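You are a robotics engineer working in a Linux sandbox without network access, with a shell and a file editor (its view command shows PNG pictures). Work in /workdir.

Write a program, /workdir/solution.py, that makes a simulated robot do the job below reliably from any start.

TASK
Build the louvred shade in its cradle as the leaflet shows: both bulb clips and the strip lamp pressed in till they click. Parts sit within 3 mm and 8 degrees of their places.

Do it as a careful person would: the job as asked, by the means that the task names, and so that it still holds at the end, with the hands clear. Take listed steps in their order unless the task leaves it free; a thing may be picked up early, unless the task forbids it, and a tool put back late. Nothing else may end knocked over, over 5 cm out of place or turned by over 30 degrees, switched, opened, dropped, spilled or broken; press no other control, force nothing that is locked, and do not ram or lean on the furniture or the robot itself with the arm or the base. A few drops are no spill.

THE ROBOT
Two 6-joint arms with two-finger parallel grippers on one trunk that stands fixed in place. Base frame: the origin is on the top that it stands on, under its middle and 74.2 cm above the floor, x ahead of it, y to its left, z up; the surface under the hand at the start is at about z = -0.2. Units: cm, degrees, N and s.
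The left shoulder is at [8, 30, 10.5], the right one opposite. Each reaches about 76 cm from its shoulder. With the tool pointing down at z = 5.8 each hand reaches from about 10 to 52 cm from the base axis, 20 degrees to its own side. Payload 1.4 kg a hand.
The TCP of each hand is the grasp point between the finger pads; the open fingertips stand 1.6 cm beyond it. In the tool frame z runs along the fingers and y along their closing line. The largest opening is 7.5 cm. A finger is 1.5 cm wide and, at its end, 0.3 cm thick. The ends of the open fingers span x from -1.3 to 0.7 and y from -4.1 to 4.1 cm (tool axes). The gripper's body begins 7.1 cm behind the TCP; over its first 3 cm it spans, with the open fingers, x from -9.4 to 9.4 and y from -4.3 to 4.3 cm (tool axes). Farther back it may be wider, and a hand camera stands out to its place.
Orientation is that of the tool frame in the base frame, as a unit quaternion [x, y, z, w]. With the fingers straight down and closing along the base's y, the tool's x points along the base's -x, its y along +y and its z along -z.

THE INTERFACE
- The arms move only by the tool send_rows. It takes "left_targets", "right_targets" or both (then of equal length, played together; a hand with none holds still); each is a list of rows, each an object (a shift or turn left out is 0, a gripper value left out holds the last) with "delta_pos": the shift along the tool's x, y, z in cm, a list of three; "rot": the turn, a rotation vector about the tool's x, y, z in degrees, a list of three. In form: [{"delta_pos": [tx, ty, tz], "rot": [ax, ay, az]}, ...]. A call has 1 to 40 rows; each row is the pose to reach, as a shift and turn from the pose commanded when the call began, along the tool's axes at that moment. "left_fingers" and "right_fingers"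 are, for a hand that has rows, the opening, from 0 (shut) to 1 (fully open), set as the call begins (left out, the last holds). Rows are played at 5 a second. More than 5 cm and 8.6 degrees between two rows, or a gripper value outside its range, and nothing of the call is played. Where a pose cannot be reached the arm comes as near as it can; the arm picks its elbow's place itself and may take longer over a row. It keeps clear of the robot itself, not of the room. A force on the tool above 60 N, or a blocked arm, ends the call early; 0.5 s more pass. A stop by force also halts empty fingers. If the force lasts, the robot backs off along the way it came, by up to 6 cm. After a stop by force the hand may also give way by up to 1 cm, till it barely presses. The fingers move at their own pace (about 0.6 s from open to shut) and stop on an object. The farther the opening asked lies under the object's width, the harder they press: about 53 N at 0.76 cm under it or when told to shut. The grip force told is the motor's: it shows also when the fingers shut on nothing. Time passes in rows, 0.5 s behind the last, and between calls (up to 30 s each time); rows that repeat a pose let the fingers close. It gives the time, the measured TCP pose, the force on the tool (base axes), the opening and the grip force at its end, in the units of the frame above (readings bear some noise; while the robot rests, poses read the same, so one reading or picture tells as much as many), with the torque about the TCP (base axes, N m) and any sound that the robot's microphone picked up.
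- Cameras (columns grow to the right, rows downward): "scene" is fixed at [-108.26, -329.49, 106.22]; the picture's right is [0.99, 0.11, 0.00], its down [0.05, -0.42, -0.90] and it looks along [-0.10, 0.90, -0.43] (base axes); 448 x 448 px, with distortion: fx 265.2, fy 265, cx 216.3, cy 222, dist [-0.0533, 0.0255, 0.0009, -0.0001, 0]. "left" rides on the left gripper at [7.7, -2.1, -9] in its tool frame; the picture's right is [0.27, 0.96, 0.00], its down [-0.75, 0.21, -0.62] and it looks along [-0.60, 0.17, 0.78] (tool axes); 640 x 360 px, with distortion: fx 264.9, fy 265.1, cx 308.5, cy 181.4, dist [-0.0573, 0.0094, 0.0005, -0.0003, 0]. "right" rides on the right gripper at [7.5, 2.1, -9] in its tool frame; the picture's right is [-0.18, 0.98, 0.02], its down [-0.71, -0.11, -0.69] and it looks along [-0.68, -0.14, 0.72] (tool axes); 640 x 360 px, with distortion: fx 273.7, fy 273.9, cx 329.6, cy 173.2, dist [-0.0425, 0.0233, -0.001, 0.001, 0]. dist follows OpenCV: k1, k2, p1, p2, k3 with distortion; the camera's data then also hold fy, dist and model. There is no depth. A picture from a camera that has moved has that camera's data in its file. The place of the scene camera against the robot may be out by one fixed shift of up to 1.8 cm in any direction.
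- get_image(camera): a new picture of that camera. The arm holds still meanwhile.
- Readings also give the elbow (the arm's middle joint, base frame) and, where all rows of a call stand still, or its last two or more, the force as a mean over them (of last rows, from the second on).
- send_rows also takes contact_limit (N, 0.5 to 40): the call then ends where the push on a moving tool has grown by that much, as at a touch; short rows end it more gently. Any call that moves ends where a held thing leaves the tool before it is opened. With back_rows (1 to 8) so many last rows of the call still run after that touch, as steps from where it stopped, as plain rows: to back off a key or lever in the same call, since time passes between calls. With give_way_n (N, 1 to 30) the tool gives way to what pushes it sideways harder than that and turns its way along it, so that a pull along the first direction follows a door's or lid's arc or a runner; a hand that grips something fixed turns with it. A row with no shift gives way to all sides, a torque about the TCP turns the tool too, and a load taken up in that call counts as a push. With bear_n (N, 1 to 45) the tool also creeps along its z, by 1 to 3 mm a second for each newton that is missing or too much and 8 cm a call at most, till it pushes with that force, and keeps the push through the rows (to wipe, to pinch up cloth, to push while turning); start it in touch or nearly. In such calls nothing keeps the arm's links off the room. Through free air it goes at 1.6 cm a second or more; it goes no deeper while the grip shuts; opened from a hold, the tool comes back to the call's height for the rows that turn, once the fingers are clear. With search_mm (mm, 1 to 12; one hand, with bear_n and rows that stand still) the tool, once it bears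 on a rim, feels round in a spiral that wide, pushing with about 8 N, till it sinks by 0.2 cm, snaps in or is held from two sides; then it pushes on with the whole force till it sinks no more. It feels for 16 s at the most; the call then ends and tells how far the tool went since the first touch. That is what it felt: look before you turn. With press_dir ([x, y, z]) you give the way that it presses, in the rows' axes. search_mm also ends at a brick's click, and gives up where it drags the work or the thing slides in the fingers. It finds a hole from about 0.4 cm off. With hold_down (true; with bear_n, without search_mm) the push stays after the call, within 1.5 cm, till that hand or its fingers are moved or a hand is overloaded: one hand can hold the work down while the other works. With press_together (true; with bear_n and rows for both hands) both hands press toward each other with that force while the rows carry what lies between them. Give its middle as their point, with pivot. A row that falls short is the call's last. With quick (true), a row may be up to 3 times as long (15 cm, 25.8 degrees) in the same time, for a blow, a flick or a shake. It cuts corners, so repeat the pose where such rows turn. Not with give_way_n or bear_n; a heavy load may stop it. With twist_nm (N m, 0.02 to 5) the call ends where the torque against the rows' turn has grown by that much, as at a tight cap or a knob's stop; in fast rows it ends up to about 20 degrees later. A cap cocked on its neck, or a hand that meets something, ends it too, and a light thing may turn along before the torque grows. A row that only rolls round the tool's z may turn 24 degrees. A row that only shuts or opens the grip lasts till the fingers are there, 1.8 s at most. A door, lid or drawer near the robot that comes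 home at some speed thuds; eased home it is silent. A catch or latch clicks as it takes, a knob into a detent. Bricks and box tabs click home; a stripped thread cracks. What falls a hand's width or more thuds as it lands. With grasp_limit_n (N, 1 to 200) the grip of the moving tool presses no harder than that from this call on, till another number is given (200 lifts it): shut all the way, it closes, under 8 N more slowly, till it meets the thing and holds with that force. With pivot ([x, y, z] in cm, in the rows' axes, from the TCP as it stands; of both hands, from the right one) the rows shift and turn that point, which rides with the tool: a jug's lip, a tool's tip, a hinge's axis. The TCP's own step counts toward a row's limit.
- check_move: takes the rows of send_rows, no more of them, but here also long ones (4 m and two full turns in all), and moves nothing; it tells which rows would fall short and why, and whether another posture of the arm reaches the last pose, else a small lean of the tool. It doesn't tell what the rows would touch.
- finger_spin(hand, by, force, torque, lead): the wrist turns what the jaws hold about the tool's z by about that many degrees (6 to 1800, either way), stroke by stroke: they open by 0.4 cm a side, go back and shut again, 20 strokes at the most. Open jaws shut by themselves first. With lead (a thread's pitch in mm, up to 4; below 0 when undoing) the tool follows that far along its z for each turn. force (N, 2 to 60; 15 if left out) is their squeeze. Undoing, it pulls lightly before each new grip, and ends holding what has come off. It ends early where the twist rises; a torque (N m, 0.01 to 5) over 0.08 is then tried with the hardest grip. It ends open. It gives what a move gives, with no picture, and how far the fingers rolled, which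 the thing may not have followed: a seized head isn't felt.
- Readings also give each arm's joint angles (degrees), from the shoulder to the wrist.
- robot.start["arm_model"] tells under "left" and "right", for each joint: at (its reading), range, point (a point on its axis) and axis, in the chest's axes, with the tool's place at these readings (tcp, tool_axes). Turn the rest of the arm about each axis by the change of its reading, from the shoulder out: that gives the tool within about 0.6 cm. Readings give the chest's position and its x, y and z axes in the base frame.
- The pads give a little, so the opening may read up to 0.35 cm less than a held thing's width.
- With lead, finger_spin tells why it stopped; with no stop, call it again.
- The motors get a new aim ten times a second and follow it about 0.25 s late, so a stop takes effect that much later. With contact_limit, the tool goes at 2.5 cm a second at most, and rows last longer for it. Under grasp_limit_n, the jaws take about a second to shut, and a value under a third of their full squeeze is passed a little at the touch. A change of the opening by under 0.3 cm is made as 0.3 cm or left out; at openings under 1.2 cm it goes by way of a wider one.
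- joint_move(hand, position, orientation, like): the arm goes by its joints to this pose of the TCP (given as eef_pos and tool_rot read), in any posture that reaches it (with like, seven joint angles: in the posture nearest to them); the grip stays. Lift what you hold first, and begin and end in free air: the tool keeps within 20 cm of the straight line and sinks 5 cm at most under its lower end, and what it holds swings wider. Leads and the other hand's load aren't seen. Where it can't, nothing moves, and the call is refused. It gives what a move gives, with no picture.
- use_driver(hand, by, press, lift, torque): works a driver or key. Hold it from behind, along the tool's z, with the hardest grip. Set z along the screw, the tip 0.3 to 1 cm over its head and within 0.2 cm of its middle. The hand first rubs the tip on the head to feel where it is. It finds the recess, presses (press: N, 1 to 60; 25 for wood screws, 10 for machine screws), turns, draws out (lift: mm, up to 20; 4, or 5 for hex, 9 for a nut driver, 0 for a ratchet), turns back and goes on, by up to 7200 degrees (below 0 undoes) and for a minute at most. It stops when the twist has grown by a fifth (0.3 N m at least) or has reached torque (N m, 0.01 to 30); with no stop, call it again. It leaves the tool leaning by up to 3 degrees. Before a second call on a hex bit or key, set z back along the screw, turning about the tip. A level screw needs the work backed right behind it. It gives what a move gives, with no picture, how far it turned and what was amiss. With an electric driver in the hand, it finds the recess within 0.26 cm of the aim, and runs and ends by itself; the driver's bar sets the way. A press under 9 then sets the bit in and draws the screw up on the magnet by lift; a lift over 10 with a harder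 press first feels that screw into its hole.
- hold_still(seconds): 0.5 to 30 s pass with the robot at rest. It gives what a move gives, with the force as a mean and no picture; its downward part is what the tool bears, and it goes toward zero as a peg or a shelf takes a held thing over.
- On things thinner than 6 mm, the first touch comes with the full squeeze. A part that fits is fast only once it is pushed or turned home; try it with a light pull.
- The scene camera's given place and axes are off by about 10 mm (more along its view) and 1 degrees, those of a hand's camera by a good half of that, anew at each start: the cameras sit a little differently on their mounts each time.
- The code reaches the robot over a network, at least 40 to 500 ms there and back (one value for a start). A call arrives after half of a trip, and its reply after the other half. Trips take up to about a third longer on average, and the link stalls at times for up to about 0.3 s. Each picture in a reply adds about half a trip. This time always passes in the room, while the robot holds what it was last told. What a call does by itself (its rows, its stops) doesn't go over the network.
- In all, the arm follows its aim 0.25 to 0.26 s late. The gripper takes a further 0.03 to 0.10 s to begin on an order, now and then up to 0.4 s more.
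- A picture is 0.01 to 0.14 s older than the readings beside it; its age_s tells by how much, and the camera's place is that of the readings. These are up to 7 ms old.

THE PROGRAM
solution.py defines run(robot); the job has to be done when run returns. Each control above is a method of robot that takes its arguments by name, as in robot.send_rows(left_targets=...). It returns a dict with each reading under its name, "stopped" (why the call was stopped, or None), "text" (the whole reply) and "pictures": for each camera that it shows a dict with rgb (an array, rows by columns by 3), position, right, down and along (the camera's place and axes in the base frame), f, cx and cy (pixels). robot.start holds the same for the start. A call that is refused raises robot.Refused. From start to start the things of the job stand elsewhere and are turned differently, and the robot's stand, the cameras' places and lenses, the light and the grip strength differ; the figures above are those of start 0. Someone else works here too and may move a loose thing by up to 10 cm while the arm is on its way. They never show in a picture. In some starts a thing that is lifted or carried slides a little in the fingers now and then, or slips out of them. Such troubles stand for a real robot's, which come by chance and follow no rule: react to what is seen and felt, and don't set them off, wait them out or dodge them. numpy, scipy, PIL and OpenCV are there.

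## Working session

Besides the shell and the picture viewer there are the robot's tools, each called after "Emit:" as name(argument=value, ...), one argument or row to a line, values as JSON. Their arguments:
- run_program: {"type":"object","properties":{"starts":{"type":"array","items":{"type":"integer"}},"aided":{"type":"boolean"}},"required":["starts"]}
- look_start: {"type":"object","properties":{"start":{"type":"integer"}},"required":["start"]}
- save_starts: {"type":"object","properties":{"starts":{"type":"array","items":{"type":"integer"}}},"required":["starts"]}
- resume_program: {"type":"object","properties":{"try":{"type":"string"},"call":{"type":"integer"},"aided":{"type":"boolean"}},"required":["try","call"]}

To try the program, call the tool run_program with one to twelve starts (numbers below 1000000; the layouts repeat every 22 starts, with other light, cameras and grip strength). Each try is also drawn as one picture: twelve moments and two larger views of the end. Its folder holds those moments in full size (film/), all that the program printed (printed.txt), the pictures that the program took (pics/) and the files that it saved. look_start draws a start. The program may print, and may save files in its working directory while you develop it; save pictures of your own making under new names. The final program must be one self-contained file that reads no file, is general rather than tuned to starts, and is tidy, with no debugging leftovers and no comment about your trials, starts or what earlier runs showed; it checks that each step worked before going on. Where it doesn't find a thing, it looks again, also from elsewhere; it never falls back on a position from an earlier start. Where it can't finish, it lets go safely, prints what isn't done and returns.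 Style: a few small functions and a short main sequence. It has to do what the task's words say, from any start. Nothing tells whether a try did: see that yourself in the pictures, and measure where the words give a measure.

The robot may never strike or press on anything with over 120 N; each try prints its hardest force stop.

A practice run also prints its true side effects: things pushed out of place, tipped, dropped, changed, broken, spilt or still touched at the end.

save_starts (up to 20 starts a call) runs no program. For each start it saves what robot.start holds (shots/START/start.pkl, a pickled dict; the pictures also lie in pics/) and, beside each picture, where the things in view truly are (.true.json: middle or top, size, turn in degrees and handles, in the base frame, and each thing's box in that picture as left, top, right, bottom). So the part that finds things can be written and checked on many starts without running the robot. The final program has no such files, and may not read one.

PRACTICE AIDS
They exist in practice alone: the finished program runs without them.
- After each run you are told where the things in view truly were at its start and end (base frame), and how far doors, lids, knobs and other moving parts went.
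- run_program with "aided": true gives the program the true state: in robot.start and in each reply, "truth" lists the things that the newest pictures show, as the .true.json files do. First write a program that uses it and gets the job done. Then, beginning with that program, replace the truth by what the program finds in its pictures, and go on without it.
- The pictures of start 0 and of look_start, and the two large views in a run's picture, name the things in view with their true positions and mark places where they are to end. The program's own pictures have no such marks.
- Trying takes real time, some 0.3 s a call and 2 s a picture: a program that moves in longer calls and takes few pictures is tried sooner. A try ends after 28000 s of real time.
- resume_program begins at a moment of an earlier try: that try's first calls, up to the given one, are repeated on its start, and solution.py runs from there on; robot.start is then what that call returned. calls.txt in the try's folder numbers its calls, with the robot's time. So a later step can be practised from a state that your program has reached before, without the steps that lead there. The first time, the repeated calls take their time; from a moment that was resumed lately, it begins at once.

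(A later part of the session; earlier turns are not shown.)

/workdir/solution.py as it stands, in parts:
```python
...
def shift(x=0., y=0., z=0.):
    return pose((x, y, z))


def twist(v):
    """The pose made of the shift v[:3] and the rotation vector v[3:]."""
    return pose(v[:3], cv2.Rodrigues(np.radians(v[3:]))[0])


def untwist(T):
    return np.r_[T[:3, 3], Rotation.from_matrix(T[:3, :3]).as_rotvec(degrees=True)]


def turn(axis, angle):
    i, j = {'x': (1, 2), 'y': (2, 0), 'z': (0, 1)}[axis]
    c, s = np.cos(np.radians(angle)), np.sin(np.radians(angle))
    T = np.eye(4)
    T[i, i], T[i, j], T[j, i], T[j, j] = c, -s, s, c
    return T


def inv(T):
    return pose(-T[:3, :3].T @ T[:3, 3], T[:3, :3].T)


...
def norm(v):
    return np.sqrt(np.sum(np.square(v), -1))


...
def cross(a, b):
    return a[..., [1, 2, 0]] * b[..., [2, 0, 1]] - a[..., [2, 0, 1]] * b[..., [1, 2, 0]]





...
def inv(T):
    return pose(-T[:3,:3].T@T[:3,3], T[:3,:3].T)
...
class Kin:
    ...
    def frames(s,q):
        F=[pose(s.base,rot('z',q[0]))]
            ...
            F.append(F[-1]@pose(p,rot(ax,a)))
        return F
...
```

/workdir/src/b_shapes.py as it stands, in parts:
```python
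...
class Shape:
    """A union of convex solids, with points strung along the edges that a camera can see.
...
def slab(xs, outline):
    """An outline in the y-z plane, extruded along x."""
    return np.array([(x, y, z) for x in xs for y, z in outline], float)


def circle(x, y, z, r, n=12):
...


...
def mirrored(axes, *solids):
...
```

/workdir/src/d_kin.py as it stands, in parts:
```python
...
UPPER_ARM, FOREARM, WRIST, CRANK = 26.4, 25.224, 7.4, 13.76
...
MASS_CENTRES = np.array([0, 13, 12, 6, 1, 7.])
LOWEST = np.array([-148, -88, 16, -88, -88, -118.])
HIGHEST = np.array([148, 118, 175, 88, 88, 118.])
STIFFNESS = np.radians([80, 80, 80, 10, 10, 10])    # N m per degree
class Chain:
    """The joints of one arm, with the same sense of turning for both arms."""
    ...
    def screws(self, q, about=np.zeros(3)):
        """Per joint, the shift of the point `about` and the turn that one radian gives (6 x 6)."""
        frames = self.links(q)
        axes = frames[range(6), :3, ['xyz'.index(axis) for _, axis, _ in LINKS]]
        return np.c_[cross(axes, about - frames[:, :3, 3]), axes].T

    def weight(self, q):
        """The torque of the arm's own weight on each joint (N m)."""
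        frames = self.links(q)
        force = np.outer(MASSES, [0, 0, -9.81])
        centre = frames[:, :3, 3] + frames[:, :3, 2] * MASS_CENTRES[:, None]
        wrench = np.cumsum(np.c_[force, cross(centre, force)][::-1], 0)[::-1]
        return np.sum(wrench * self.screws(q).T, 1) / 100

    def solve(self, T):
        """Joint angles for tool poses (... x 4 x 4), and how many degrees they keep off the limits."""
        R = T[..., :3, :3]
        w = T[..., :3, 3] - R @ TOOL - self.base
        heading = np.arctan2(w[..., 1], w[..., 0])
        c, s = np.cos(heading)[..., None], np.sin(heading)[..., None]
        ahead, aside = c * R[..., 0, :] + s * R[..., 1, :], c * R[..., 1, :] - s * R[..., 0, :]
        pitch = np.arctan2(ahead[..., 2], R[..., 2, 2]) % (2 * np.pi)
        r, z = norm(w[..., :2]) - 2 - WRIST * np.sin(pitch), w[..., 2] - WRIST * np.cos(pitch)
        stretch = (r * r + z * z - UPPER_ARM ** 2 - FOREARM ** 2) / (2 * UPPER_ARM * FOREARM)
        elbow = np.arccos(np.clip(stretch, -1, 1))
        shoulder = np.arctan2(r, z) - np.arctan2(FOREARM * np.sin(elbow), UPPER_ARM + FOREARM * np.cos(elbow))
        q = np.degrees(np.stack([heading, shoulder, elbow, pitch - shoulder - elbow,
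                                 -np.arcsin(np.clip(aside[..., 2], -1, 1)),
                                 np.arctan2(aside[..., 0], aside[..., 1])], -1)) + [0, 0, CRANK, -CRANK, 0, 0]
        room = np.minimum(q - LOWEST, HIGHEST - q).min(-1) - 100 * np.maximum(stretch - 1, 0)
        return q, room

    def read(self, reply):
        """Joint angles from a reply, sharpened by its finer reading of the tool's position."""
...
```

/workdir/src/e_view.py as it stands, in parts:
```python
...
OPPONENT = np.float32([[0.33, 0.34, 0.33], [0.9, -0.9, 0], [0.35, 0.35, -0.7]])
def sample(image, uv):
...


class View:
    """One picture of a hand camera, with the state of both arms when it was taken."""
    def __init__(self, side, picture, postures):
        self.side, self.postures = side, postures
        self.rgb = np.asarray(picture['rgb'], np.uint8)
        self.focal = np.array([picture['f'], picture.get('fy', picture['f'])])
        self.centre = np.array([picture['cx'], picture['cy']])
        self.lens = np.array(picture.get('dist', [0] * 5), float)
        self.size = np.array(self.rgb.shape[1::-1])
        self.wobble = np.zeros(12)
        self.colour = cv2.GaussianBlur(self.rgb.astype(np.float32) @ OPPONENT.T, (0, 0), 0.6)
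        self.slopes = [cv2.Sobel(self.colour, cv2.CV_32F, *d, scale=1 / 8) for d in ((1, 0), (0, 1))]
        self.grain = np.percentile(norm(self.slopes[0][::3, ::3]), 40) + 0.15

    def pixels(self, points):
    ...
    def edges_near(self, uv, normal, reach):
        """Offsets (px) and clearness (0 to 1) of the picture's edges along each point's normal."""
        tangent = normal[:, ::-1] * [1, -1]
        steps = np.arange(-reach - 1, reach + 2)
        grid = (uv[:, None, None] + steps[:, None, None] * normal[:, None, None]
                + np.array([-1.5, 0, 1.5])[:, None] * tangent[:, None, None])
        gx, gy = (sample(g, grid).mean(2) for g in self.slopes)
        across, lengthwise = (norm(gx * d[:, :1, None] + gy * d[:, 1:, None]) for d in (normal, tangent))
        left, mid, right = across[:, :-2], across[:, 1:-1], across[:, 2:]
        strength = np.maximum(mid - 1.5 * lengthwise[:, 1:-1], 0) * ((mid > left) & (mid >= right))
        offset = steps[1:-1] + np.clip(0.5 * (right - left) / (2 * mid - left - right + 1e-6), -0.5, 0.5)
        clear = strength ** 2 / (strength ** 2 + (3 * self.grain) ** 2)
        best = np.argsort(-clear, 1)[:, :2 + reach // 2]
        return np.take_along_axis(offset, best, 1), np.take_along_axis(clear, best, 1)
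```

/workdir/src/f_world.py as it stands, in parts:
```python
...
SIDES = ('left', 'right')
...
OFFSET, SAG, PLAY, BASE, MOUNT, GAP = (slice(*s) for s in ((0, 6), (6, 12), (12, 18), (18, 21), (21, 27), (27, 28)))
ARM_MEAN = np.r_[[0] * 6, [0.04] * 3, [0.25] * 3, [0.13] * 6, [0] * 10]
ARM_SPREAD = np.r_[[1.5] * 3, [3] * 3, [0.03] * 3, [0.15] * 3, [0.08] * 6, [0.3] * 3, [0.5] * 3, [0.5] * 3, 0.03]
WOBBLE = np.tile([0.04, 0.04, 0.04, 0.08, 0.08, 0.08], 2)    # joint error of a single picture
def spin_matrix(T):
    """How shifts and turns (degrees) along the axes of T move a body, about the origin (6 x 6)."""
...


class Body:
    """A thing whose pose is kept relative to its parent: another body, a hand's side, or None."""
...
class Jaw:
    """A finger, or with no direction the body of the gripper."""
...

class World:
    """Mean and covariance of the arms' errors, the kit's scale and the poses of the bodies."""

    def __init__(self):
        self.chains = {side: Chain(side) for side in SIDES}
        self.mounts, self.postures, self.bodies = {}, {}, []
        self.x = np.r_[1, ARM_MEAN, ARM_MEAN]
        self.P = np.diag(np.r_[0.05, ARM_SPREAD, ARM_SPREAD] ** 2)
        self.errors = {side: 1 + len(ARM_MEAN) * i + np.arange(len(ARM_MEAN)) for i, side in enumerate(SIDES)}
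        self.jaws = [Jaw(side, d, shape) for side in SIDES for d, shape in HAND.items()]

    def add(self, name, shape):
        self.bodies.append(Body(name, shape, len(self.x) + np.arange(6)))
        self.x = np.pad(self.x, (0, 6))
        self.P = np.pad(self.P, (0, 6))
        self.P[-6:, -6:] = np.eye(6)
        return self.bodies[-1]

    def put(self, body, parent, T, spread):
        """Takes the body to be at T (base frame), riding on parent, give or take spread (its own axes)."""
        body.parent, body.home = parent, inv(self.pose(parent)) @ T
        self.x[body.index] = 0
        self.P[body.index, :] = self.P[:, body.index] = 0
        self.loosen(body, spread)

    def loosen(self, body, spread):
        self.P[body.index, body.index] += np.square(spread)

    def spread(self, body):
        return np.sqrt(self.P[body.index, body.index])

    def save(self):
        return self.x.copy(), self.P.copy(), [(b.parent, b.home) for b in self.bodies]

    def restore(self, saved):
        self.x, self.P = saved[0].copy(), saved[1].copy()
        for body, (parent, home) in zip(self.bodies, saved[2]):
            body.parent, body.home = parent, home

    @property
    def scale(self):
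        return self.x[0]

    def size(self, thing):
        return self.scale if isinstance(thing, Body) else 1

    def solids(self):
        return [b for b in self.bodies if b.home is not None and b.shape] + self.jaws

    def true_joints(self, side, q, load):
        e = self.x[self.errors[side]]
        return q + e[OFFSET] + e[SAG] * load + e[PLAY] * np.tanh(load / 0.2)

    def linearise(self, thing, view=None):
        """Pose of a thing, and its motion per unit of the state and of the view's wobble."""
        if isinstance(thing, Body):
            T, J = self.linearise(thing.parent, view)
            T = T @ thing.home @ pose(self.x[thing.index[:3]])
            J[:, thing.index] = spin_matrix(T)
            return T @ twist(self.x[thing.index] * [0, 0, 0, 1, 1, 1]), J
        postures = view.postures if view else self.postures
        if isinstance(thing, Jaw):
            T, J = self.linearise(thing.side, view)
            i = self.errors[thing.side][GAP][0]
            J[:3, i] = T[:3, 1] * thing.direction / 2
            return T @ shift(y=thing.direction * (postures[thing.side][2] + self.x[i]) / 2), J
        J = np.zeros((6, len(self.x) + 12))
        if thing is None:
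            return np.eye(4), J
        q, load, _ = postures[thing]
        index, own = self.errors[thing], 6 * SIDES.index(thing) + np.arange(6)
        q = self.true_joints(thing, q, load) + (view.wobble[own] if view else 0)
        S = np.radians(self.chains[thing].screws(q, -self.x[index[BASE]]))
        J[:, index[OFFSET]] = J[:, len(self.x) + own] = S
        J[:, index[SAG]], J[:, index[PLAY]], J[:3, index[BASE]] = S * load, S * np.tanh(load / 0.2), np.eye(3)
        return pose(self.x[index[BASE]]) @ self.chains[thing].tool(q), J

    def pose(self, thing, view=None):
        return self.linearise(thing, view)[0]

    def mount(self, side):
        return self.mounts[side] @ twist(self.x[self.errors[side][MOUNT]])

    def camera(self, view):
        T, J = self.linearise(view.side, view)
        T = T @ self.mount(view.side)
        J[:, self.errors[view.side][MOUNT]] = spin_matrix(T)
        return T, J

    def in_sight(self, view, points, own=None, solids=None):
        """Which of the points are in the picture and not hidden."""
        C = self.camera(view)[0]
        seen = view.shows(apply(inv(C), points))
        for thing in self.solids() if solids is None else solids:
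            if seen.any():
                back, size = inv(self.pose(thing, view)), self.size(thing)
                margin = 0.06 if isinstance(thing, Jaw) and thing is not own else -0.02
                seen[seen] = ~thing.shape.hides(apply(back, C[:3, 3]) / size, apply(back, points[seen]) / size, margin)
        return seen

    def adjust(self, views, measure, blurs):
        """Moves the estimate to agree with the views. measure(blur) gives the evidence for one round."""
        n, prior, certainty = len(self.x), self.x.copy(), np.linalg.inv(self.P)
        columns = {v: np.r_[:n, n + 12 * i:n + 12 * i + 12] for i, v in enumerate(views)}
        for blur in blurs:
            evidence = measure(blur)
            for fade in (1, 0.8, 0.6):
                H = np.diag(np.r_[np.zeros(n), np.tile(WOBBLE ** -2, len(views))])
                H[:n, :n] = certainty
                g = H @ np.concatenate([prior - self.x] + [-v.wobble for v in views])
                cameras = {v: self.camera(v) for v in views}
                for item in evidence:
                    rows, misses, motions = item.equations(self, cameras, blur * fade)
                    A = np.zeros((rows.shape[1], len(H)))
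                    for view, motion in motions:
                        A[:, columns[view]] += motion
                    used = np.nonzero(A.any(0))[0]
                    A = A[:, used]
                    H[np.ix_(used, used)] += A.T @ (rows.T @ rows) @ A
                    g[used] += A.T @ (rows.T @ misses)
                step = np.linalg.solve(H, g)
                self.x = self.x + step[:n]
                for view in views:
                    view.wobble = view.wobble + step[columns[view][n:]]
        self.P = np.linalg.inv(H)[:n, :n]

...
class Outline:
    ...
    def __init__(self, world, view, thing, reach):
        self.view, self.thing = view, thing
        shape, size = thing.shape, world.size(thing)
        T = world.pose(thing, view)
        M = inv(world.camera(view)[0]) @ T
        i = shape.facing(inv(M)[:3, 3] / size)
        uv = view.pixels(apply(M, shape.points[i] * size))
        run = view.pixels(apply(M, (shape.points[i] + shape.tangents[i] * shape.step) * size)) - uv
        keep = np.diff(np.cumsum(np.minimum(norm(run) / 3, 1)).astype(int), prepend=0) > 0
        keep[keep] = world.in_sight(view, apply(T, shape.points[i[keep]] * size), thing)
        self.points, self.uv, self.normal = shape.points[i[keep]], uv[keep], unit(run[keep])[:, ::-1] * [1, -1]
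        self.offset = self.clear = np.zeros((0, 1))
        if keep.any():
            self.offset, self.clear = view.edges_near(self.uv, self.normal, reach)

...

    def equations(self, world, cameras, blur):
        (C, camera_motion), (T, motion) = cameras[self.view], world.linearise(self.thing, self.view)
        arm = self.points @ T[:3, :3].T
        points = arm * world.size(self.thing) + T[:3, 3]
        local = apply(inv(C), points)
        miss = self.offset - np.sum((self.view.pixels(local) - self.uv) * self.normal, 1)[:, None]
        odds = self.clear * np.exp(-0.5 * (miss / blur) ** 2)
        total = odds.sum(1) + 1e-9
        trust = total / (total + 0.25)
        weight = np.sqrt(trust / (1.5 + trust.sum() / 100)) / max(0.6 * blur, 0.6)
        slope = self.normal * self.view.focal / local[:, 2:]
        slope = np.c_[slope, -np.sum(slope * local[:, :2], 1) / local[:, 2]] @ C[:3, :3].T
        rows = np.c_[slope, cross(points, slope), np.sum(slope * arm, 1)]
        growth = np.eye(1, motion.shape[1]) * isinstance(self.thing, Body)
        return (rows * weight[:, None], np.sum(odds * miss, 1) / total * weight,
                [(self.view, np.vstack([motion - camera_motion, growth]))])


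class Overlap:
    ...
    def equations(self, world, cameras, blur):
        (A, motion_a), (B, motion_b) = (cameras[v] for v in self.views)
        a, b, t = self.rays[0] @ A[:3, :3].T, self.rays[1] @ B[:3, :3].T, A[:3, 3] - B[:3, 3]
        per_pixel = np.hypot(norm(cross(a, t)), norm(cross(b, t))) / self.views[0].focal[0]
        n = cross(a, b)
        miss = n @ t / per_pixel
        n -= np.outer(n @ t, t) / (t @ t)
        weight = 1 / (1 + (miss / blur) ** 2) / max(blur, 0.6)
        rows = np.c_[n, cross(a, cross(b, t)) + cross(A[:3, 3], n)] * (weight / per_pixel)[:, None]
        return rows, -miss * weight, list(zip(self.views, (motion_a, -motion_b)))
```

View /workdir/pics/m.png

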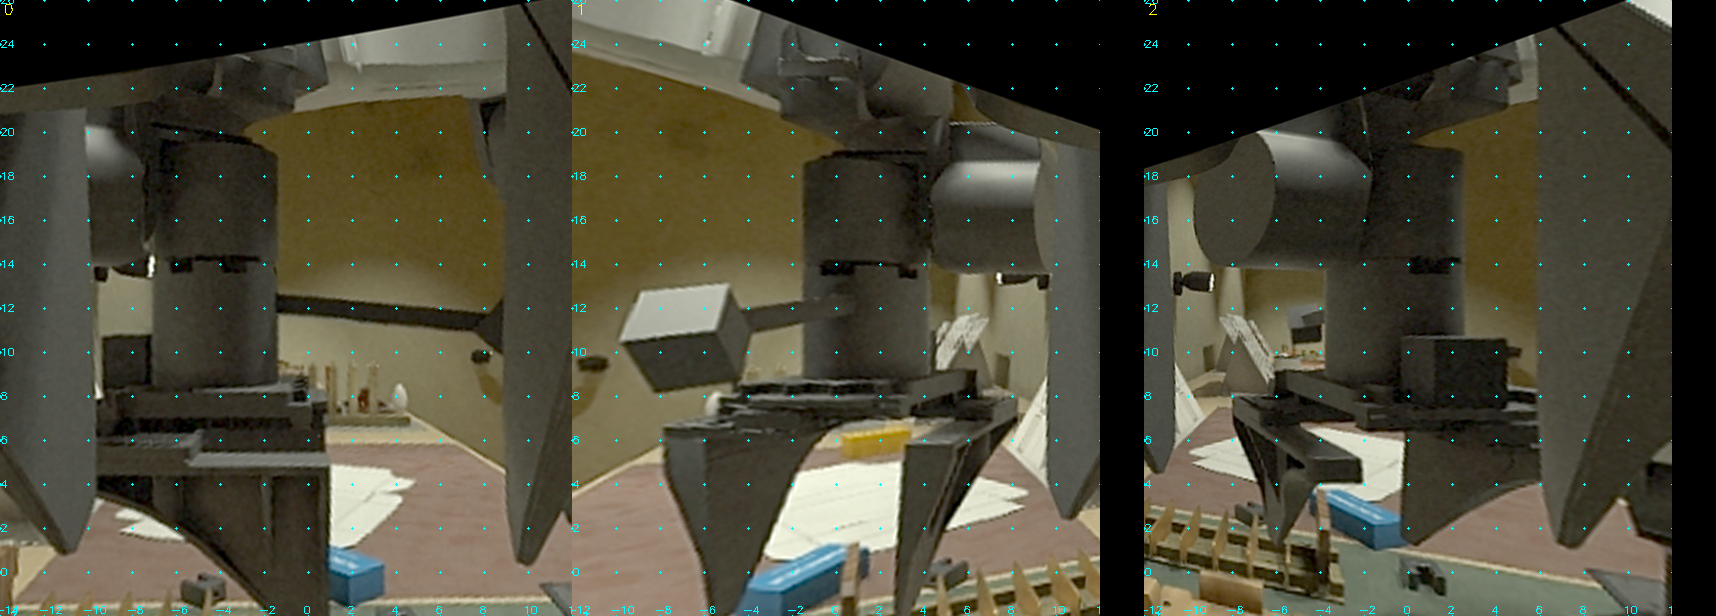

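View /workdir/pics/m2.png

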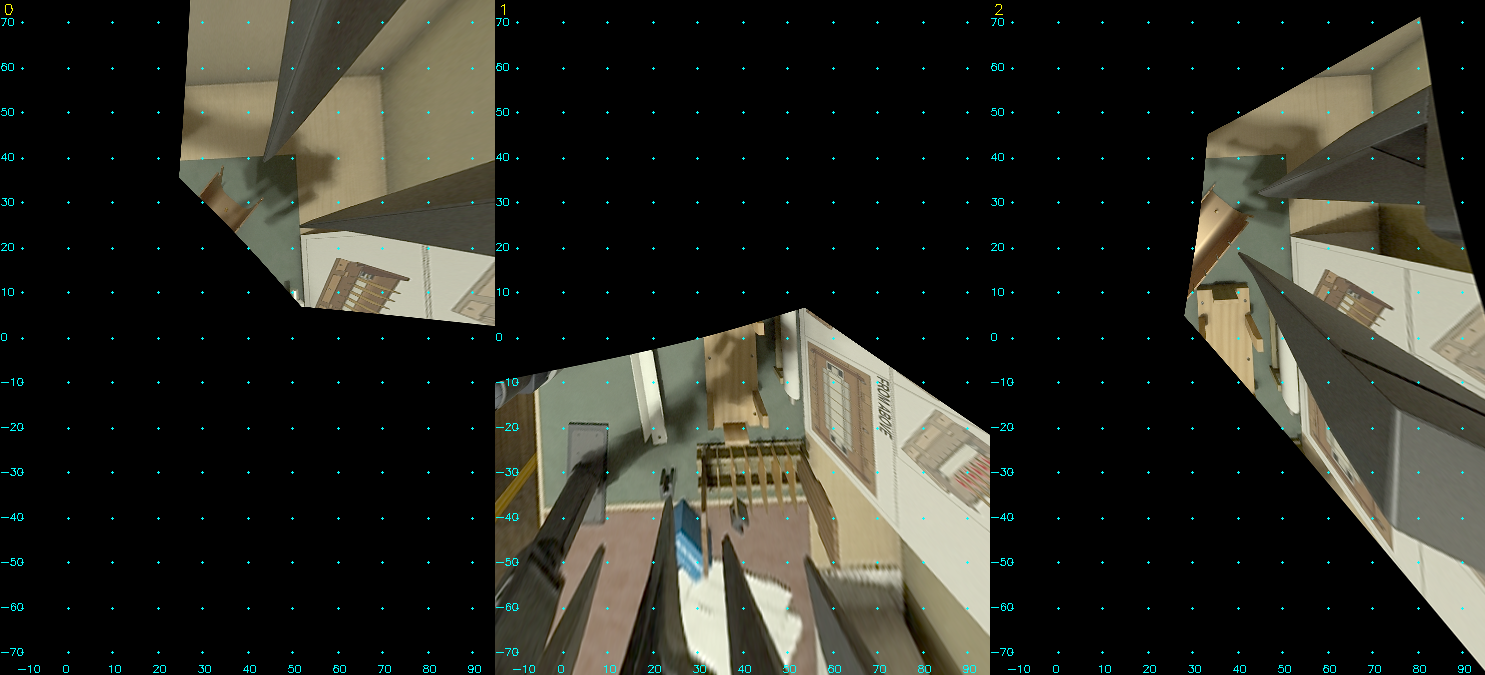

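```bash
cd /workdir && df -h . | tail -1; ls runs/005_start0/pics | head -8; du -sh runs/005_start0/pics runs/005_start0/film
cat > src/c_parts.py <<'E'
# ---------------------------------------------------------------- the kit at scale 1, and the robot's body

PIN_X, CHEEK_X, LOUVRE_XS = 11.0, 13.11, (1.6, 4.8, 8.0)
RIM, SLOT_FLOOR, PIN_TOP = 5.58, 4.37, 1.52


def trough_shape():
    arc = [(np.sin(a), np.cos(a)) for a in np.radians(np.arange(0, 91, 18))]
    bend = [slab((-14, 14), [(1.85 + r * s, 2.35 - r * c) for s, c in pair for r in (2.35, 2.05)])
            for pair in zip(arc, arc[1:])]
    wall = (3.9, 4.2)
    teeth = [box(xs, wall, (SLOT_FLOOR, RIM))
             for xs in ((-1.435, 1.435), (1.765, 4.635), (4.965, 7.835), (8.165, 12.645), (13.575, 14))]
    pin = np.vstack([circle(PIN_X, 0, z, r) for z, r in ((0.3, 0.29), (1.2, 0.29), (PIN_TOP, 0.17))])
    return Shape([box((-14, 14), (-1.85, 1.85), (0, 0.3)), *mirrored('xy', *teeth[1:]), *mirrored('x', pin),
                  *mirrored('y', *bend, box((-14, 14), wall, (2.35, SLOT_FLOOR)), teeth[0])])


def cradle_shape():
    post = slab((7.42, 9.59), [(4.31, 1.03), (5.59, 1.03), (5.59, 4.47), (4.59, 4.47), (4.31, 3.93)])
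    stop = slab((-2.38, 2.38), [(14.12, 1.03), (15.2, 1.03), (15.2, 3.07), (14.4, 3.07), (14.12, 2.52)])
    return Shape([box((-15.2, 15.2), (-5.59, 5.59), (0, 1.03)), *mirrored('xy', post),
                  *mirrored('x', stop[:, [1, 0, 2]])],
                 [circle(x, y, 1.03, 0.315) for x in (-12.52, 0, 12.52) for y in (-4.6, 4.6)])


def plate(thickness, *halves):
    """An upright plate made of the given half outlines and their mirror images."""
    return Shape([np.vstack(mirrored('y', slab((-thickness / 2, thickness / 2), half))) for half in halves])


def finger_shape(direction):
    cuts = [box(xs, ys, [z]) * [1, direction, 1] for z, xs, ys in (
        (1.35, (-0.58, 0.59), (-0.05, 0.28)), (-1.27, (-2.98, 0.6), (0.09, 0.75)),
        (-4.95, (-6.35, 0.6), (0.3, 2.29)), (-5, (-8.8, 0.6), (0.4, 2.3)), (-7.1, (-9.2, 0.6), (0.4, 2.5)))]
    return Shape([np.vstack(cuts[:2]), np.vstack(cuts[1:3])], plain=[np.vstack(cuts[2:])])


TROUGH, CRADLE = trough_shape(), cradle_shape()
REFLECTOR = Shape([box((-12.4, 12.4), (-1.6, 1.6), (0, 0.1)),
                   *mirrored('y', slab((-9.5, 9.5), [(1.6, 0), (2.49, 1.26), (2.39, 1.32), (1.53, 0.1)]))],
                  mirrored('x', circle(PIN_X, 0, 0.1, 0.35)))
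CLIP = Shape([box((-0.88, 0.88), (-1.37, 1.37), (0, 1.32)),
              *mirrored('y', box((-0.88, 0.88), (0.7, 1.37), (1.32, 2.85)))], step=0.1)
LAMP = Shape([rod((-9.8, 0.8), (-9.43, 1.25), (9.43, 1.25), (9.8, 0.8)),
              *mirrored('x', rod((9.8, 0.6), (11.55, 0.6)))])
CHEEK = plate(0.78, [(4.68, 4.02), (4.68, 5.92), (4.05, 6.55)],
              [(1.87, 0), (2.82, 0.25), (3.52, 0.95), (3.77, 1.9), (3.77, 4.02)])
LOUVRE = plate(0.2, [(4.68, 0.42), (4.68, 2.58), (4.4, 2.86)], [(3.63, 0), (3.83, 0.42)])
RACK = Shape([box((-12, 12), (-4, 4), (0, 0.4)), *mirrored('y', box((-12, 12), (2.5, 3.5), (0.4, 1.6)))])
LEAFLET = Shape([], plain=[slab((-21, 21), [(0, 0), (19.3, 26.5), (19.3, 0)])])

FINGER_TIP = 1.4
HAND = {1: finger_shape(1), -1: finger_shape(-1),
        0: Shape([], plain=[box((-9.4, 0.6), (-5, 5), (-8.8, -6.3)), box((-8.5, -1.5), (-3, 3), (-20, -8.8))])}


E
python - <<'E'
import re
s=open('src/d_kin.py').read()
s=s.replace('''    def solve(self, T):
        """Joint angles for tool poses (... x 4 x 4), and how many degrees they keep off the limits."""''','''    def solve(self, T):
        """Joint angles for tool poses (... x 4 x 4); the elbow is straight where they are out of reach."""''')
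s=s.replace('''        q = np.degrees(np.stack([heading, shoulder, elbow, pitch - shoulder - elbow,
                                 -np.arcsin(np.clip(aside[..., 2], -1, 1)),
                                 np.arctan2(aside[..., 0], aside[..., 1])], -1)) + [0, 0, CRANK, -CRANK, 0, 0]
        room = np.minimum(q - LOWEST, HIGHEST - q).min(-1) - 100 * np.maximum(stretch - 1, 0)
        return q, room
''','''        q = [heading, shoulder, elbow, pitch - shoulder - elbow, -np.arcsin(np.clip(aside[..., 2], -1, 1)),
             np.arctan2(aside[..., 0], aside[..., 1])]
        return np.degrees(np.stack(q, -1)) + [0, 0, CRANK, -CRANK, 0, 0]
''').replace('[-148, -88, 16,','[-148, -88, 24,')
open('src/d_kin.py','w').write(s)

s=open('src/e_view.py').read()
s=s.replace('''        self.colour = cv2.GaussianBlur(self.rgb.astype(np.float32) @ OPPONENT.T, (0, 0), 0.6)
        self.slopes = [cv2.Sobel(self.colour, cv2.CV_32F, *d, scale=1 / 8) for d in ((1, 0), (0, 1))]
        self.grain = np.percentile(norm(self.slopes[0][::3, ::3]), 40) + 0.15
''','''        colour = cv2.GaussianBlur(cv2.transform(self.rgb.astype(np.float32), 32 * OPPONENT), (0, 0), 0.7)
        self.colour = colour.astype(np.int16)
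        self.grain = np.percentile(norm(cv2.Sobel(colour, -1, 1, 0, scale=1 / 8)[::3, ::3]), 40) + 5
''')
s=s.replace('''        steps = np.arange(-reach - 1, reach + 2)''','''        steps = np.arange(-reach - 2, reach + 3)''')
s=s.replace('''        gx, gy = (sample(g, grid).mean(2) for g in self.slopes)
        across, lengthwise = (norm(gx * d[:, :1, None] + gy * d[:, 1:, None]) for d in (normal, tangent))
        left, mid, right = across[:, :-2], across[:, 1:-1], across[:, 2:]
        strength = np.maximum(mid - 1.5 * lengthwise[:, 1:-1], 0) * ((mid > left) & (mid >= right))
        offset = steps[1:-1] +''','''        before, on, after = np.moveaxis(sample(self.colour, grid).astype(np.float32), 2, 0)
        profile = before + on + after
        across, lengthwise = norm(profile[:, 2:] - profile[:, :-2]) / 6, norm(after - before)[:, 2:-2] / 3
        left, mid, right = across[:, :-2], across[:, 1:-1], across[:, 2:]
        strength = np.maximum(mid - 1.3 * lengthwise, 0) * ((mid > left) & (mid >= right))
        offset = steps[2:-2] +''')
open('src/e_view.py','w').write(s)

s=open('src/f_world.py').read()
a=s.index('class World:'); b=s.index('    def in_sight')
s=s[:a]+'''class World:
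    """Mean and covariance of the arms' errors, the kit's scale and the poses of the bodies.

    Poses are in the table's frame, on which the robot's stand sits a little high or askew.
    """

    def __init__(self):
        self.chains = {side: Chain(side) for side in SIDES}
        self.mounts, self.postures, self.known, self.bodies = {}, {}, {}, []
        self.x = np.r_[1, ARM_MEAN, ARM_MEAN]
        self.P = np.diag(np.r_[0.05, ARM_SPREAD, ARM_SPREAD] ** 2)
        self.errors = {side: 1 + len(ARM_MEAN) * i + np.arange(len(ARM_MEAN)) for i, side in enumerate(SIDES)}
        self.jaws = {side: [Jaw(side, d, shape) for d, shape in HAND.items()] for side in SIDES}
        self.stand = self.add('stand', None)
        self.put(self.stand, None, shift(z=0.4), [0.001, 0.001, 0.6, 0.5, 0.5, 0.001])

    def add(self, name, shape):
        self.bodies.append(Body(name, shape, len(self.x) + np.arange(6)))
        self.x = np.pad(self.x, (0, 6))
        self.P = np.pad(self.P, (0, 6))
        self.P[-6:, -6:] = np.eye(6)
        self.known = {}
        return self.bodies[-1]

    def put(self, body, parent, T, spread):
        """Takes the body to be at T, riding on parent, give or take spread along its own axes."""
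        body.parent, body.home = parent, inv(self.pose(parent)) @ T
        self.x[body.index] = 0
        self.P[body.index, :] = self.P[:, body.index] = 0
        self.loosen(body, spread)
        self.known = {}

    def loosen(self, body, spread):
        self.P[body.index, body.index] += np.square(spread)

    def save(self):
        return self.x.copy(), self.P.copy(), [(b.parent, b.home) for b in self.bodies]

    def restore(self, saved):
        self.x, self.P, self.known = saved[0].copy(), saved[1].copy(), {}
        for body, (parent, home) in zip(self.bodies, saved[2]):
            body.parent, body.home = parent, home

    def note(self, postures):
        self.postures, self.known = postures, {}

    @property
    def scale(self):
        return self.x[0]

    def size(self, thing):
        return self.scale if isinstance(thing, Body) and len(thing.shape.points) else 1

    def located(self):
        return [b for b in self.bodies if b.shape and b.home is not None]

    def solids(self):
        return self.located() + sum(self.jaws.values(), [])

    def misreading(self, side, load):
        """True joint angles minus their readings."""
        e = self.x[self.errors[side]]
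        return e[OFFSET] + e[SAG] * load + e[PLAY] * np.tanh(load / 0.2)

    def base(self, side):
        return self.pose(self.stand) @ pose(self.x[self.errors[side][BASE]])

    def mount(self, side):
        return self.mounts[side] @ twist(self.x[self.errors[side][MOUNT]])

    def pose(self, thing, view=None):
        """Pose of a body, a jaw, a side's tool or a view's camera: now, or when the view was taken."""
        return self.linearised(thing, view)[0]

    def linearised(self, thing, view):
        """Pose of a thing, and its motion per unit of the state and of the view's wobble."""
        if (thing, view) not in self.known:
            self.known[thing, view] = self.derive(thing, view)
        T, J = self.known[thing, view]
        return T, J.copy()

    def derive(self, thing, view):
        postures = view.postures if view else self.postures
        if thing is None:
            return np.eye(4), np.zeros((6, len(self.x) + 12))
        if isinstance(thing, Body):
            T, J = self.linearised(thing.parent, view)
            T = T @ thing.home @ pose(self.x[thing.index[:3]])
            J[:, thing.index] = spin_matrix(T)
            return T @ twist(self.x[thing.index] * [0, 0, 0, 1, 1, 1]), J
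        if isinstance(thing, View):
            T, J = self.linearised(thing.side, thing)
            T = T @ self.mount(thing.side)
            J[:, self.errors[thing.side][MOUNT]] = spin_matrix(T)
            return T, J
        if isinstance(thing, Jaw):
            T, J = self.linearised(thing.side, view)
            i = self.errors[thing.side][GAP][0]
            J[:3, i] = T[:3, 1] * thing.direction / 2
            return T @ shift(y=thing.direction * (postures[thing.side][2] + self.x[i]) / 2), J
        (q, load, _), index, own = postures[thing], self.errors[thing], 6 * SIDES.index(thing) + np.arange(6)
        q = q + self.misreading(thing, load) + (view.wobble[own] if view else 0)
        base, J = self.base(thing), self.linearised(self.stand, None)[1]
        S = spin_matrix(base) @ self.chains[thing].screws(q)
        J[:, index[OFFSET]] = J[:, len(self.x) + own] = S
        J[:, index[SAG]], J[:, index[PLAY]], J[:3, index[BASE]] = S * load, S * np.tanh(load / 0.2), base[:3, :3]
        return base @ self.chains[thing].tool(q), J

'''+s[b:]
s=s.replace("C = self.camera(view)[0]","C = self.pose(view)").replace("                cameras = {v: self.camera(v) for v in views}\n","")
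s=s.replace("item.equations(self, cameras, blur * fade)","item.equations(self, blur * fade)").replace("def equations(self, world, cameras, blur)","def equations(self, world, blur)")
s=s.replace("                self.x = self.x + step[:n]\n","                self.x, self.known = self.x + step[:n], {}\n")
s=s.replace("inv(world.camera(view)[0])","inv(world.pose(view))")
s=s.replace("cameras[self.view], world.linearise(self.thing, self.view)","world.linearised(self.view, None), world.linearised(self.thing, self.view)")
s=s.replace("(cameras[v] for v in self.views)","(world.linearised(v, None) for v in self.views)")
s=s.replace("[0.08] * 6, [0.3] * 3,","[0.08] * 6, [0.2] * 3,")
open('src/f_world.py','w').write(s)
s=open('src/d_kin.py').read()
s=s.replace("the turn that one radian gives (6 x 6)","the turn that one degree gives (6 x 6)").replace("np.c_[cross(axes, about - frames[:, :3, 3]), axes].T","np.c_[np.radians(cross(axes, about - frames[:, :3, 3])), axes].T")
s=s.replace("np.c_[force, cross(centre, force)]","np.c_[np.degrees(force), cross(centre, force)]")
open('src/d_kin.py','w').write(s)
E
cat > src/g_arm.py <<'E'
# ---------------------------------------------------------------- driving the soft joints

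FRICTION = np.array([0.45, 0.3, 0.3, 0.85, 0.68, 0.8])    # degrees that an unloaded joint trails its aim
FULL_GAP = 7.5


def rigid(position, axes):
    return pose(position, Rotation.from_matrix(np.transpose(axes)).as_matrix())


class Arm:
    """Moves one arm through true joint angles, aiming ahead by what friction, load and misreading take."""

    def __init__(self, robot, world, side):
        self.robot, self.world, self.side, self.chain = robot, world, side, world.chains[side]
        self.aim = self.chain.read(robot.start)
        self.bias, self.load = np.zeros(6), None
        self.take_in(robot.start)
        picture = robot.start['pictures'][side]
        camera = rigid(picture['position'], [picture[axis] for axis in ('right', 'down', 'along')])
        world.mounts[side] = inv(self.chain.tool(self.aim)) @ camera

    def take_in(self, reply):
        self.reply, self.reading, self.gap = reply, self.chain.read(reply), reply[self.side + '_finger_gap']
        self.torque = self.chain.weight(self.reading) - STIFFNESS * (self.aim - self.reading)
        self.world.note({**self.world.postures, self.side: (self.reading, self.torque, self.gap)})

    @property
    def q(self):
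        return self.reading + self.world.misreading(self.side, self.torque)

    @property
    def tool(self):
        return self.world.pose(self.side)

    def tool_at(self, q):
        return self.world.base(self.side) @ self.chain.tool(q)

    def solve(self, T):
        """Joint angles for tool poses, and how many degrees they keep off the limits."""
        q = self.chain.solve(inv(self.world.base(self.side)) @ T)
        return q, self.room(q)

    def room(self, q):
        q = q - self.world.misreading(self.side, 0)
        return np.minimum(q - LOWEST, HIGHEST - q).min(-1)

    def aim_for(self, q, way, push):
        """What to command so that the joints slide to q in the sense `way`, bearing down with push (N)."""
        weight = self.chain.weight(q)
        bear = -push * np.degrees(self.chain.screws(q, self.chain.tool(q)[:3, 3])[2]) / 100
        lead = way * FRICTION + (0.195 * way * abs(weight - bear) + bear - 0.045 * weight) / STIFFNESS + self.bias
        aim = q - self.world.misreading(self.side, weight - STIFFNESS * lead) + lead
        return np.clip(aim, LOWEST - 1.5, HIGHEST + 1.5)

    def follow(self, path, pushes=(), gap=None, free=True):
        """Passes through the joint angles of path, then bears down with each of the pushes in turn."""
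        aims, last = [], self.q
        for q in path:
            way = np.tanh((q - last) / 0.05)
            aims += [self.aim_for(at, way, 0) for at in ([q] if aims else [last, q])]
            last = q
        aims += [self.aim_for(last, way, push) for push in pushes]
        self.play(aims + aims[-1:] * 2, gap)
        if free and not self.reply['stopped']:
            miss = last - self.q
            self.bias = self.bias + miss * np.where(abs(miss) > 0.4, 0.8, 0.3)

    def play(self, aims, gap=None):
        """Sends the aims as rows. If the robot stops the call, the aim is set anew where the arm stands."""
        steps = [self.aim]
        for aim in aims:
            count = int(np.abs(aim - steps[-1]).max() / 7) + 1
            while not self.fits_rows(np.linspace(steps[-1], aim, count + 1)):
                count += 1 + count // 4
            steps += list(np.linspace(steps[-1], aim, count + 1)[1:])
        fingers = {} if gap is None else {self.side + '_fingers': float(np.clip(gap / FULL_GAP, 0, 1))}
        for i in range(1, len(steps), 40):
            back = inv(self.chain.tool(self.aim))
            moves = [untwist(back @ self.chain.tool(q)).tolist() for q in steps[i:i + 40]]
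            rows = [{'delta_pos': move[:3], 'rot': move[3:]} for move in moves]
            self.aim = steps[i:i + 40][-1]
            self.take_in(self.robot.send_rows(**{self.side + '_targets': rows}, **fingers))

    def fits_rows(self, aims):
        poses = [self.chain.tool(q) for q in aims]
        moves = [inv(a) @ b for a, b in zip(poses, poses[1:])]
        return all(norm(T[:3, 3]) < 4.5 and np.trace(T) > 2 + 2 * np.cos(np.radians(8.2)) for T in moves)

    def look(self):
        picture = self.robot.get_image(camera=self.side)['pictures'][self.side]
        return View(self.side, picture, self.world.postures)


E
cat > dev/rec.py <<'E'


import pickle as _pk, time as _tm
cv2.setNumThreads(1)
np.set_printoptions(precision=2, suppress=True, linewidth=200)
class Recorder:
    def __init__(s, robot):
        s.r = robot; s.start = robot.start; s.Refused = robot.Refused; s.f = open('log.pkl', 'wb'); s.n = 0; s.log('start', {}, s.start)
    def log(s, name, kw, r):
        r = dict(r); r['pictures'] = {k: {a: b for a, b in p.items() if a != 'rgb'} for k, p in (r.get('pictures') or {}).items()}
        _pk.dump((name, kw, r), s.f); s.f.flush()
    def __getattr__(s, name):
        if name.startswith('__'): raise AttributeError(name)
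        def call(**kw):
            r = getattr(s.r, name)(**kw); s.n += 1; s.log(name, kw, r); return r
        return call
E
cat > dev/s5.py <<'E'
PARK = (5, -25, 120, 78, 0, 0)
SURVEY = [(10, -5, 105, 72, 0, 0), (22, -5, 105, 58, 15, 35), (55, 0, 100, 72, 0, 55), (45, -10, 118, 55, -15, 0), (35, 5, 95, 75, 20, -35),
  (75, 8, 88, 85, 38, -90), (55, 12, 84, 80, 30, -80), (35, 6, 90, 85, 38, -100), (30, -18, 116, 85, 38, -90), (60, -18, 122, 80, 45, -90),
  (0, -20, 118, 85, -38, 90), (30, -15, 113, 85, -45, 90), (48, 10, 86, 85, -38, 80), (27, 14, 82, 78, -30, 105), (3, 8, 88, 85, -38, 90)]
def run(robot):
    robot = Recorder(robot)
    W = World(); A = {s: Arm(robot, W, s) for s in SIDES}; out = []
    m = lambda a, q: np.array(q) * [a.chain.sign, 1, 1, 1, a.chain.sign, a.chain.sign]
    out += [(s, W.postures) for s in SIDES]
    for a in A.values():
        a.follow([m(a, PARK)], free=False)
        T = a.chain.tool(a.aim); q0 = a.reading
        a.take_in(robot.joint_move(hand=a.side, position=T[:3, 3].tolist(), orientation=Rotation.from_matrix(T[:3, :3]).as_quat().tolist(), like=a.reply[a.side + '_joint angles']))
    for a in A.values():
        for i, q in enumerate(SURVEY):
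            a.follow([m(a, q)], gap=7.5 if i < 2 else 3 if i < 4 else 0)
            if a.reply['stopped']: print('STOP', i, a.reply['text'][:300])
            v = a.look(); out.append((a.side, v.postures))
        a.follow([m(a, PARK)]); print(a.bias)
    _pk.dump(out, open('views.pkl', 'wb'))
E
cat src/*.py dev/rec.py dev/s5.py > solution.py
cat > dev/fake.py <<'E'
import runpy,pickle,sys,os,numpy as np
os.makedirs('/tmp/fk',exist_ok=True); os.chdir('/tmp/fk')
st=pickle.load(open('/workdir/shots/0/start.pkl','rb'))
class R:
    start=st; Refused=KeyError
    def __getattr__(s,n):
        def f(**k):
            for v in k.values():
                if isinstance(v,list) and isinstance(v[0],dict): print(len(v),end=' ')
            return st
        return f
runpy.run_path('/workdir/solution.py')['run'](R())
E
time timeout 100 python dev/fake.py
```

```text
/dev/vda        252G  1.6G   80G   2% /
000_left.json
000_left.png
000_right.json
000_right.png
000_scene.json
000_scene.png
002_left.json
002_left.png
34M	runs/005_start0/pics
2.2M	runs/005_start0/film
10 11 15 8 12 15 11 16 17 9 4 4 4 4 4 15 18 6 [-511.51 -441.11  382.45  -41.45  -62.62  -12.6 ]
15 8 12 15 11 16 17 9 4 4 4 4 4 15 18 7 [ 512.92 -455.07  427.28  -84.     59.48   12.61]
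real	0m0.482s
user	0m0.632s
sys	0m0.033s
```

Emit:
run_program(
  starts=[21,5,14],
  aided=true,
)

```text
start 21: the program ran to its end; ended at 121 s after 66 calls; force stops 0; side effects: none; picture: runs/010_start21/film.png
truly, at the start (base frame, cm): slotted trough middle [47.9, 34.5, 2.1], turned 152.0 degrees; reflector strip middle [25.6, 13.9, -0.2], turned -137.0 degrees; brass louvre middle [22.1, -9.3, 1.1], turned -46.0 degrees; brass louvre middle [24.2, -11.5, 1.1], turned -46.0 degrees; brass louvre middle [26.4, -13.8, 1.1], turned -46.0 degrees; brass louvre middle [28.6, -16.1, 1.1], turned -46.0 degrees; walnut end cheek middle [15.3, -2.2, 3.1], turned -46.0 degrees; walnut end cheek middle [30.9, -18.5, 3.1], turned -46.0 degrees; strip lamp middle [48.1, 2.6, 1.5], turned -136.0 degrees; dimmer packet middle [6.1, -11.3, 0.6], turned -68.0 degrees; leaflet middle [57.7, -7.6, 12.4], turned -136.0 degrees; leaflet middle [4.9, -57.9, 12.4], turned -136.0 degrees
truly, at the end (base frame, cm): slotted trough middle [47.9, 34.5, 2.1], turned 152.0 degrees; reflector strip middle [25.6, 13.9, -0.2], turned -137.0 degrees; brass louvre middle [17.5, -4.5, 1.1], turned -46.0 degrees; brass louvre middle [19.8, -6.9, 1.1], turned -46.0 degrees; brass louvre middle [22.1, -9.3, 1.1], turned -46.0 degrees; brass louvre middle [24.2, -11.5, 1.1], turned -46.0 degrees; brass louvre middle [26.4, -13.8, 1.1], turned -46.0 degrees; brass louvre middle [28.6, -16.1, 1.1], turned -46.0 degrees; walnut end cheek middle [15.3, -2.2, 3.1], turned -46.0 degrees; walnut end cheek middle [30.9, -18.5, 3.1], turned -46.0 degrees; bulb clip middle [12.1, 14.7, 0.1], turned 16.0 degrees; strip lamp middle [48.1, 2.6, 1.5], turned -136.0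 degrees; dimmer packet middle [6.1, -11.3, 0.6], turned -68.0 degrees; white spares box left front ear middle [-2.3, -24.8, -0.7], turned to -0.0 degrees (shut 90.0, open 0.0); leaflet middle [4.9, -57.9, 12.4], turned -136.0 degrees; white spares box front wall middle [-15.1, -22.8, -0.7], turned to -0.0 degrees (shut 90.0, open 0.0)
truly, parts that move: white spares box front wall turns from 90 (shut) to 0 (open) degrees: -0 at the start, -0 to -0 on the way, -0 at the end; white spares box inner wall turns from 90 (shut) to 0 (open) degrees: 0 at the start, 0 to 0 on the way, 0 at the end; white spares box back wall turns from 90 (shut) to 0 (open) degrees: -0 at the start, -0 to -0 on the way, -0 at the end; white spares box left front ear turns from 90 (shut) to 0 (open) degrees: -0 at the start, -0 to -0 on the way, -0 at the end; white spares box left side turns from 90 (shut) to 0 (open) degrees: 0 at the start, 0 to 0 on the way, 0 at the end; white spares box left back ear turns from 90 (shut) to 0 (open) degrees: 0 at the start, 0 to 0 on the way, 0 at the end; white spares box wall top turns from 90 (shut) to 0 (open) degrees: 0 at the start, 0 to 0 on the way, 0 at the end
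[ 0.55 -0.17 -0.    0.2   0.05  0.27]
[-0.24  0.17 -0.35  0.56 -0.1  -0.5 ]

start 5: the program ran to its end; ended at 116 s after 66 calls; force stops 0; side effects: none; picture: runs/010_start5/film.png
truly, at the start (base frame, cm): slotted trough middle [40.6, 21.7, 2.7], turned -172.0 degrees; brass louvre middle [35.0, -34.3, 1.7], turned -5.0 degrees; brass louvre middle [38.0, -34.6, 1.7], turned -5.0 degrees; brass louvre middle [40.9, -34.8, 1.7], turned -5.0 degrees; brass louvre middle [44.2, -35.1, 1.7], turned -5.0 degrees; brass louvre middle [47.1, -35.3, 1.7], turned -5.0 degrees; walnut end cheek middle [28.8, -33.8, 3.6], turned -5.0 degrees; walnut end cheek middle [50.2, -35.6, 3.6], turned -5.0 degrees; bulb clip middle [41.8, -44.1, 0.8], turned 133.0 degrees; strip lamp middle [49.7, -8.4, 2.1], turned -95.0 degrees; dimmer packet middle [27.1, -45.2, 1.3], turned 7.0 degrees; leaflet middle [63.5, -9.5, 13.1], turned -95.0 degrees; white spares box inner wall middle [28.7, -56.6, 0.0], turned to 0.0 degrees (shut 90.0, open 0.0); white spares box left front ear middle [41.0, -63.2, 0.0], turned to -0.0 degrees (shut 90.0, open 0.0); white spares box front wall middle [28.1, -61.8, 0.0], turned to -0.0 degrees (shut 90.0, open 0.0)
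truly, at the end (base frame, cm): slotted trough middle [40.6, 21.7, 2.7], turned -172.0 degrees; reflector strip middle [18.8, -1.8, 0.5], turned 88.0 degrees; brass louvre middle [35.0, -34.3, 1.7], turned -5.0 degrees; brass louvre middle [38.0, -34.6, 1.7], turned -5.0 degrees; brass louvre middle [40.9, -34.8, 1.7], turned -5.0 degrees; brass louvre middle [44.2, -35.1, 1.7], turned -5.0 degrees; brass louvre middle [47.1, -35.3, 1.7], turned -5.0 degrees; walnut end cheek middle [28.8, -33.8, 3.6], turned -5.0 degrees; walnut end cheek middle [50.2, -35.6, 3.6], turned -5.0 degrees; bulb clip middle [41.8, -44.1, 0.8], turned 133.0 degrees; bulb clip middle [22.6, -31.2, 0.8], turned -71.0 degrees; strip lamp middle [49.7, -8.4, 2.1], turned -95.0 degrees; dimmer packet middle [27.1, -45.2, 1.3], turned 7.0 degrees; white spares box inner wall middle [28.7, -56.6, 0.0], turned to 0.0 degrees (shut 90.0, open 0.0); white spares box wall top middle [28.4, -59.2, 0.0], turned to 0.0 degrees (shut 90.0, open 0.0); white spares box front wall middle [28.1, -61.8, 0.0], turned to -0.0 degrees (shut 90.0, open 0.0)
truly, parts that move: white spares box inner wall turns from 90 (shut) to 0 (open) degrees: 0 at the start, 0 to 0 on the way, 0 at the end; white spares box left front ear turns from 90 (shut) to 0 (open) degrees: -0 at the start, -0 to -0 on the way, -0 at the end; white spares box front wall turns from 90 (shut) to 0 (open) degrees: -0 at the start, -0 to -0 on the way, -0 at the end; white spares box wall top turns from 90 (shut) to 0 (open) degrees: 0 at the start, 0 to 0 on the way, 0 at the end
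[-0.06  0.24  0.1   0.16 -0.01  0.15]
[ 0.1   0.11  0.17 -0.09  0.23 -0.2 ]

start 14: the program ran to its end; ended at 100 s after 66 calls; force stops 0; side effects: none; picture: runs/010_start14/film.png
truly, at the start (base frame, cm): slotted trough middle [32.6, 66.0, 2.0], turned 174.0 degrees; reflector strip middle [31.7, 44.4, -0.3], turned 89.0 degrees; brass louvre middle [37.8, 9.4, 1.0], turned -5.0 degrees; brass louvre middle [40.9, 9.2, 1.0], turned -5.0 degrees; brass louvre middle [43.9, 8.9, 1.0], turned -5.0 degrees; brass louvre middle [47.0, 8.7, 1.0], turned -5.0 degrees; brass louvre middle [50.2, 8.4, 1.0], turned -5.0 degrees; walnut end cheek middle [31.4, 10.0, 2.9], turned -5.0 degrees; walnut end cheek middle [53.4, 8.1, 2.9], turned -5.0 degrees; strip lamp middle [52.8, 35.3, 1.4], turned -95.0 degrees; white spares box left side middle [39.1, -32.4, -0.8], turned to 0.0 degrees (shut 90.0, open 0.0); white spares box left front ear middle [38.1, -23.2, -0.8], turned to -0.0 degrees (shut 90.0, open 0.0); white spares box left back ear middle [40.0, -41.3, -0.8], turned to 0.0 degrees (shut 90.0, open 0.0); white spares box middle [26.1, -33.7, -0.8], turned -174.0 degrees; white spares box front wall middle [25.2, -24.7, -0.8], turned to -0.0 degrees (shut 90.0, open 0.0); white spares box wall top middle [24.9, -22.0, -0.8], turned to 0.0 degrees (shut 90.0, open 0.0)
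truly, at the end (base frame, cm): slotted trough middle [32.6, 66.0, 2.0], turned 174.0 degrees; brass louvre middle [34.5, 9.7, 1.0], turned -5.0 degrees; brass louvre middle [37.8, 9.4, 1.0], turned -5.0 degrees; brass louvre middle [40.9, 9.2, 1.0], turned -5.0 degrees; brass louvre middle [43.9, 8.9, 1.0], turned -5.0 degrees; brass louvre middle [47.0, 8.7, 1.0], turned -5.0 degrees; brass louvre middle [50.2, 8.4, 1.0], turned -5.0 degrees; walnut end cheek middle [31.4, 10.0, 2.9], turned -5.0 degrees; walnut end cheek middle [53.4, 8.1, 2.9], turned -5.0 degrees; bulb clip middle [16.3, 24.0, 0.0], turned -47.0 degrees; strip lamp middle [52.8, 35.3, 1.4], turned -95.0 degrees; white spares box front wall middle [25.2, -24.7, -0.8], turned to -0.0 degrees (shut 90.0, open 0.0); white spares box middle [26.1, -33.7, -0.8], turned -174.0 degrees; white spares box wall top middle [24.9, -22.0, -0.8], turned to 0.0 degrees (shut 90.0, open 0.0); white spares box right side middle [13.2, -35.0, -0.8], turned to 0.0 degrees (shut 90.0, open 0.0); white spares box inner wall middle [24.7, -19.4, -0.8], turned to 0.0 degrees (shut 90.0, open 0.0)
truly, parts that move: white spares box left side turns from 90 (shut) to 0 (open) degrees: 0 at the start, 0 to 0 on the way, 0 at the end; white spares box left front ear turns from 90 (shut) to 0 (open) degrees: -0 at the start, -0 to -0 on the way, -0 at the end; white spares box left back ear turns from 90 (shut) to 0 (open) degrees: 0 at the start, 0 to 0 on the way, 0 at the end; white spares box front wall turns from 90 (shut) to 0 (open) degrees: -0 at the start, -0 to -0 on the way, -0 at the end; white spares box wall top turns from 90 (shut) to 0 (open) degrees: 0 at the start, 0 to 0 on the way, 0 at the end; white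 spares box right side turns from 90 (shut) to 0 (open) degrees: 0 at the start, 0 to 0 on the way, 0 at the end; white spares box inner wall turns from 90 (shut) to 0 (open) degrees: 0 at the start, 0 to 0 on the way, 0 at the end; white spares box back wall turns from 90 (shut) to 0 (open) degrees: -0 at the start, -0 to -0 on the way, -0 at the end
[-0.14  0.15 -0.06  0.05 -0.04 -0.14]
[-0.21  0.29 -0.33  0.52 -0.01 -0.03]
```

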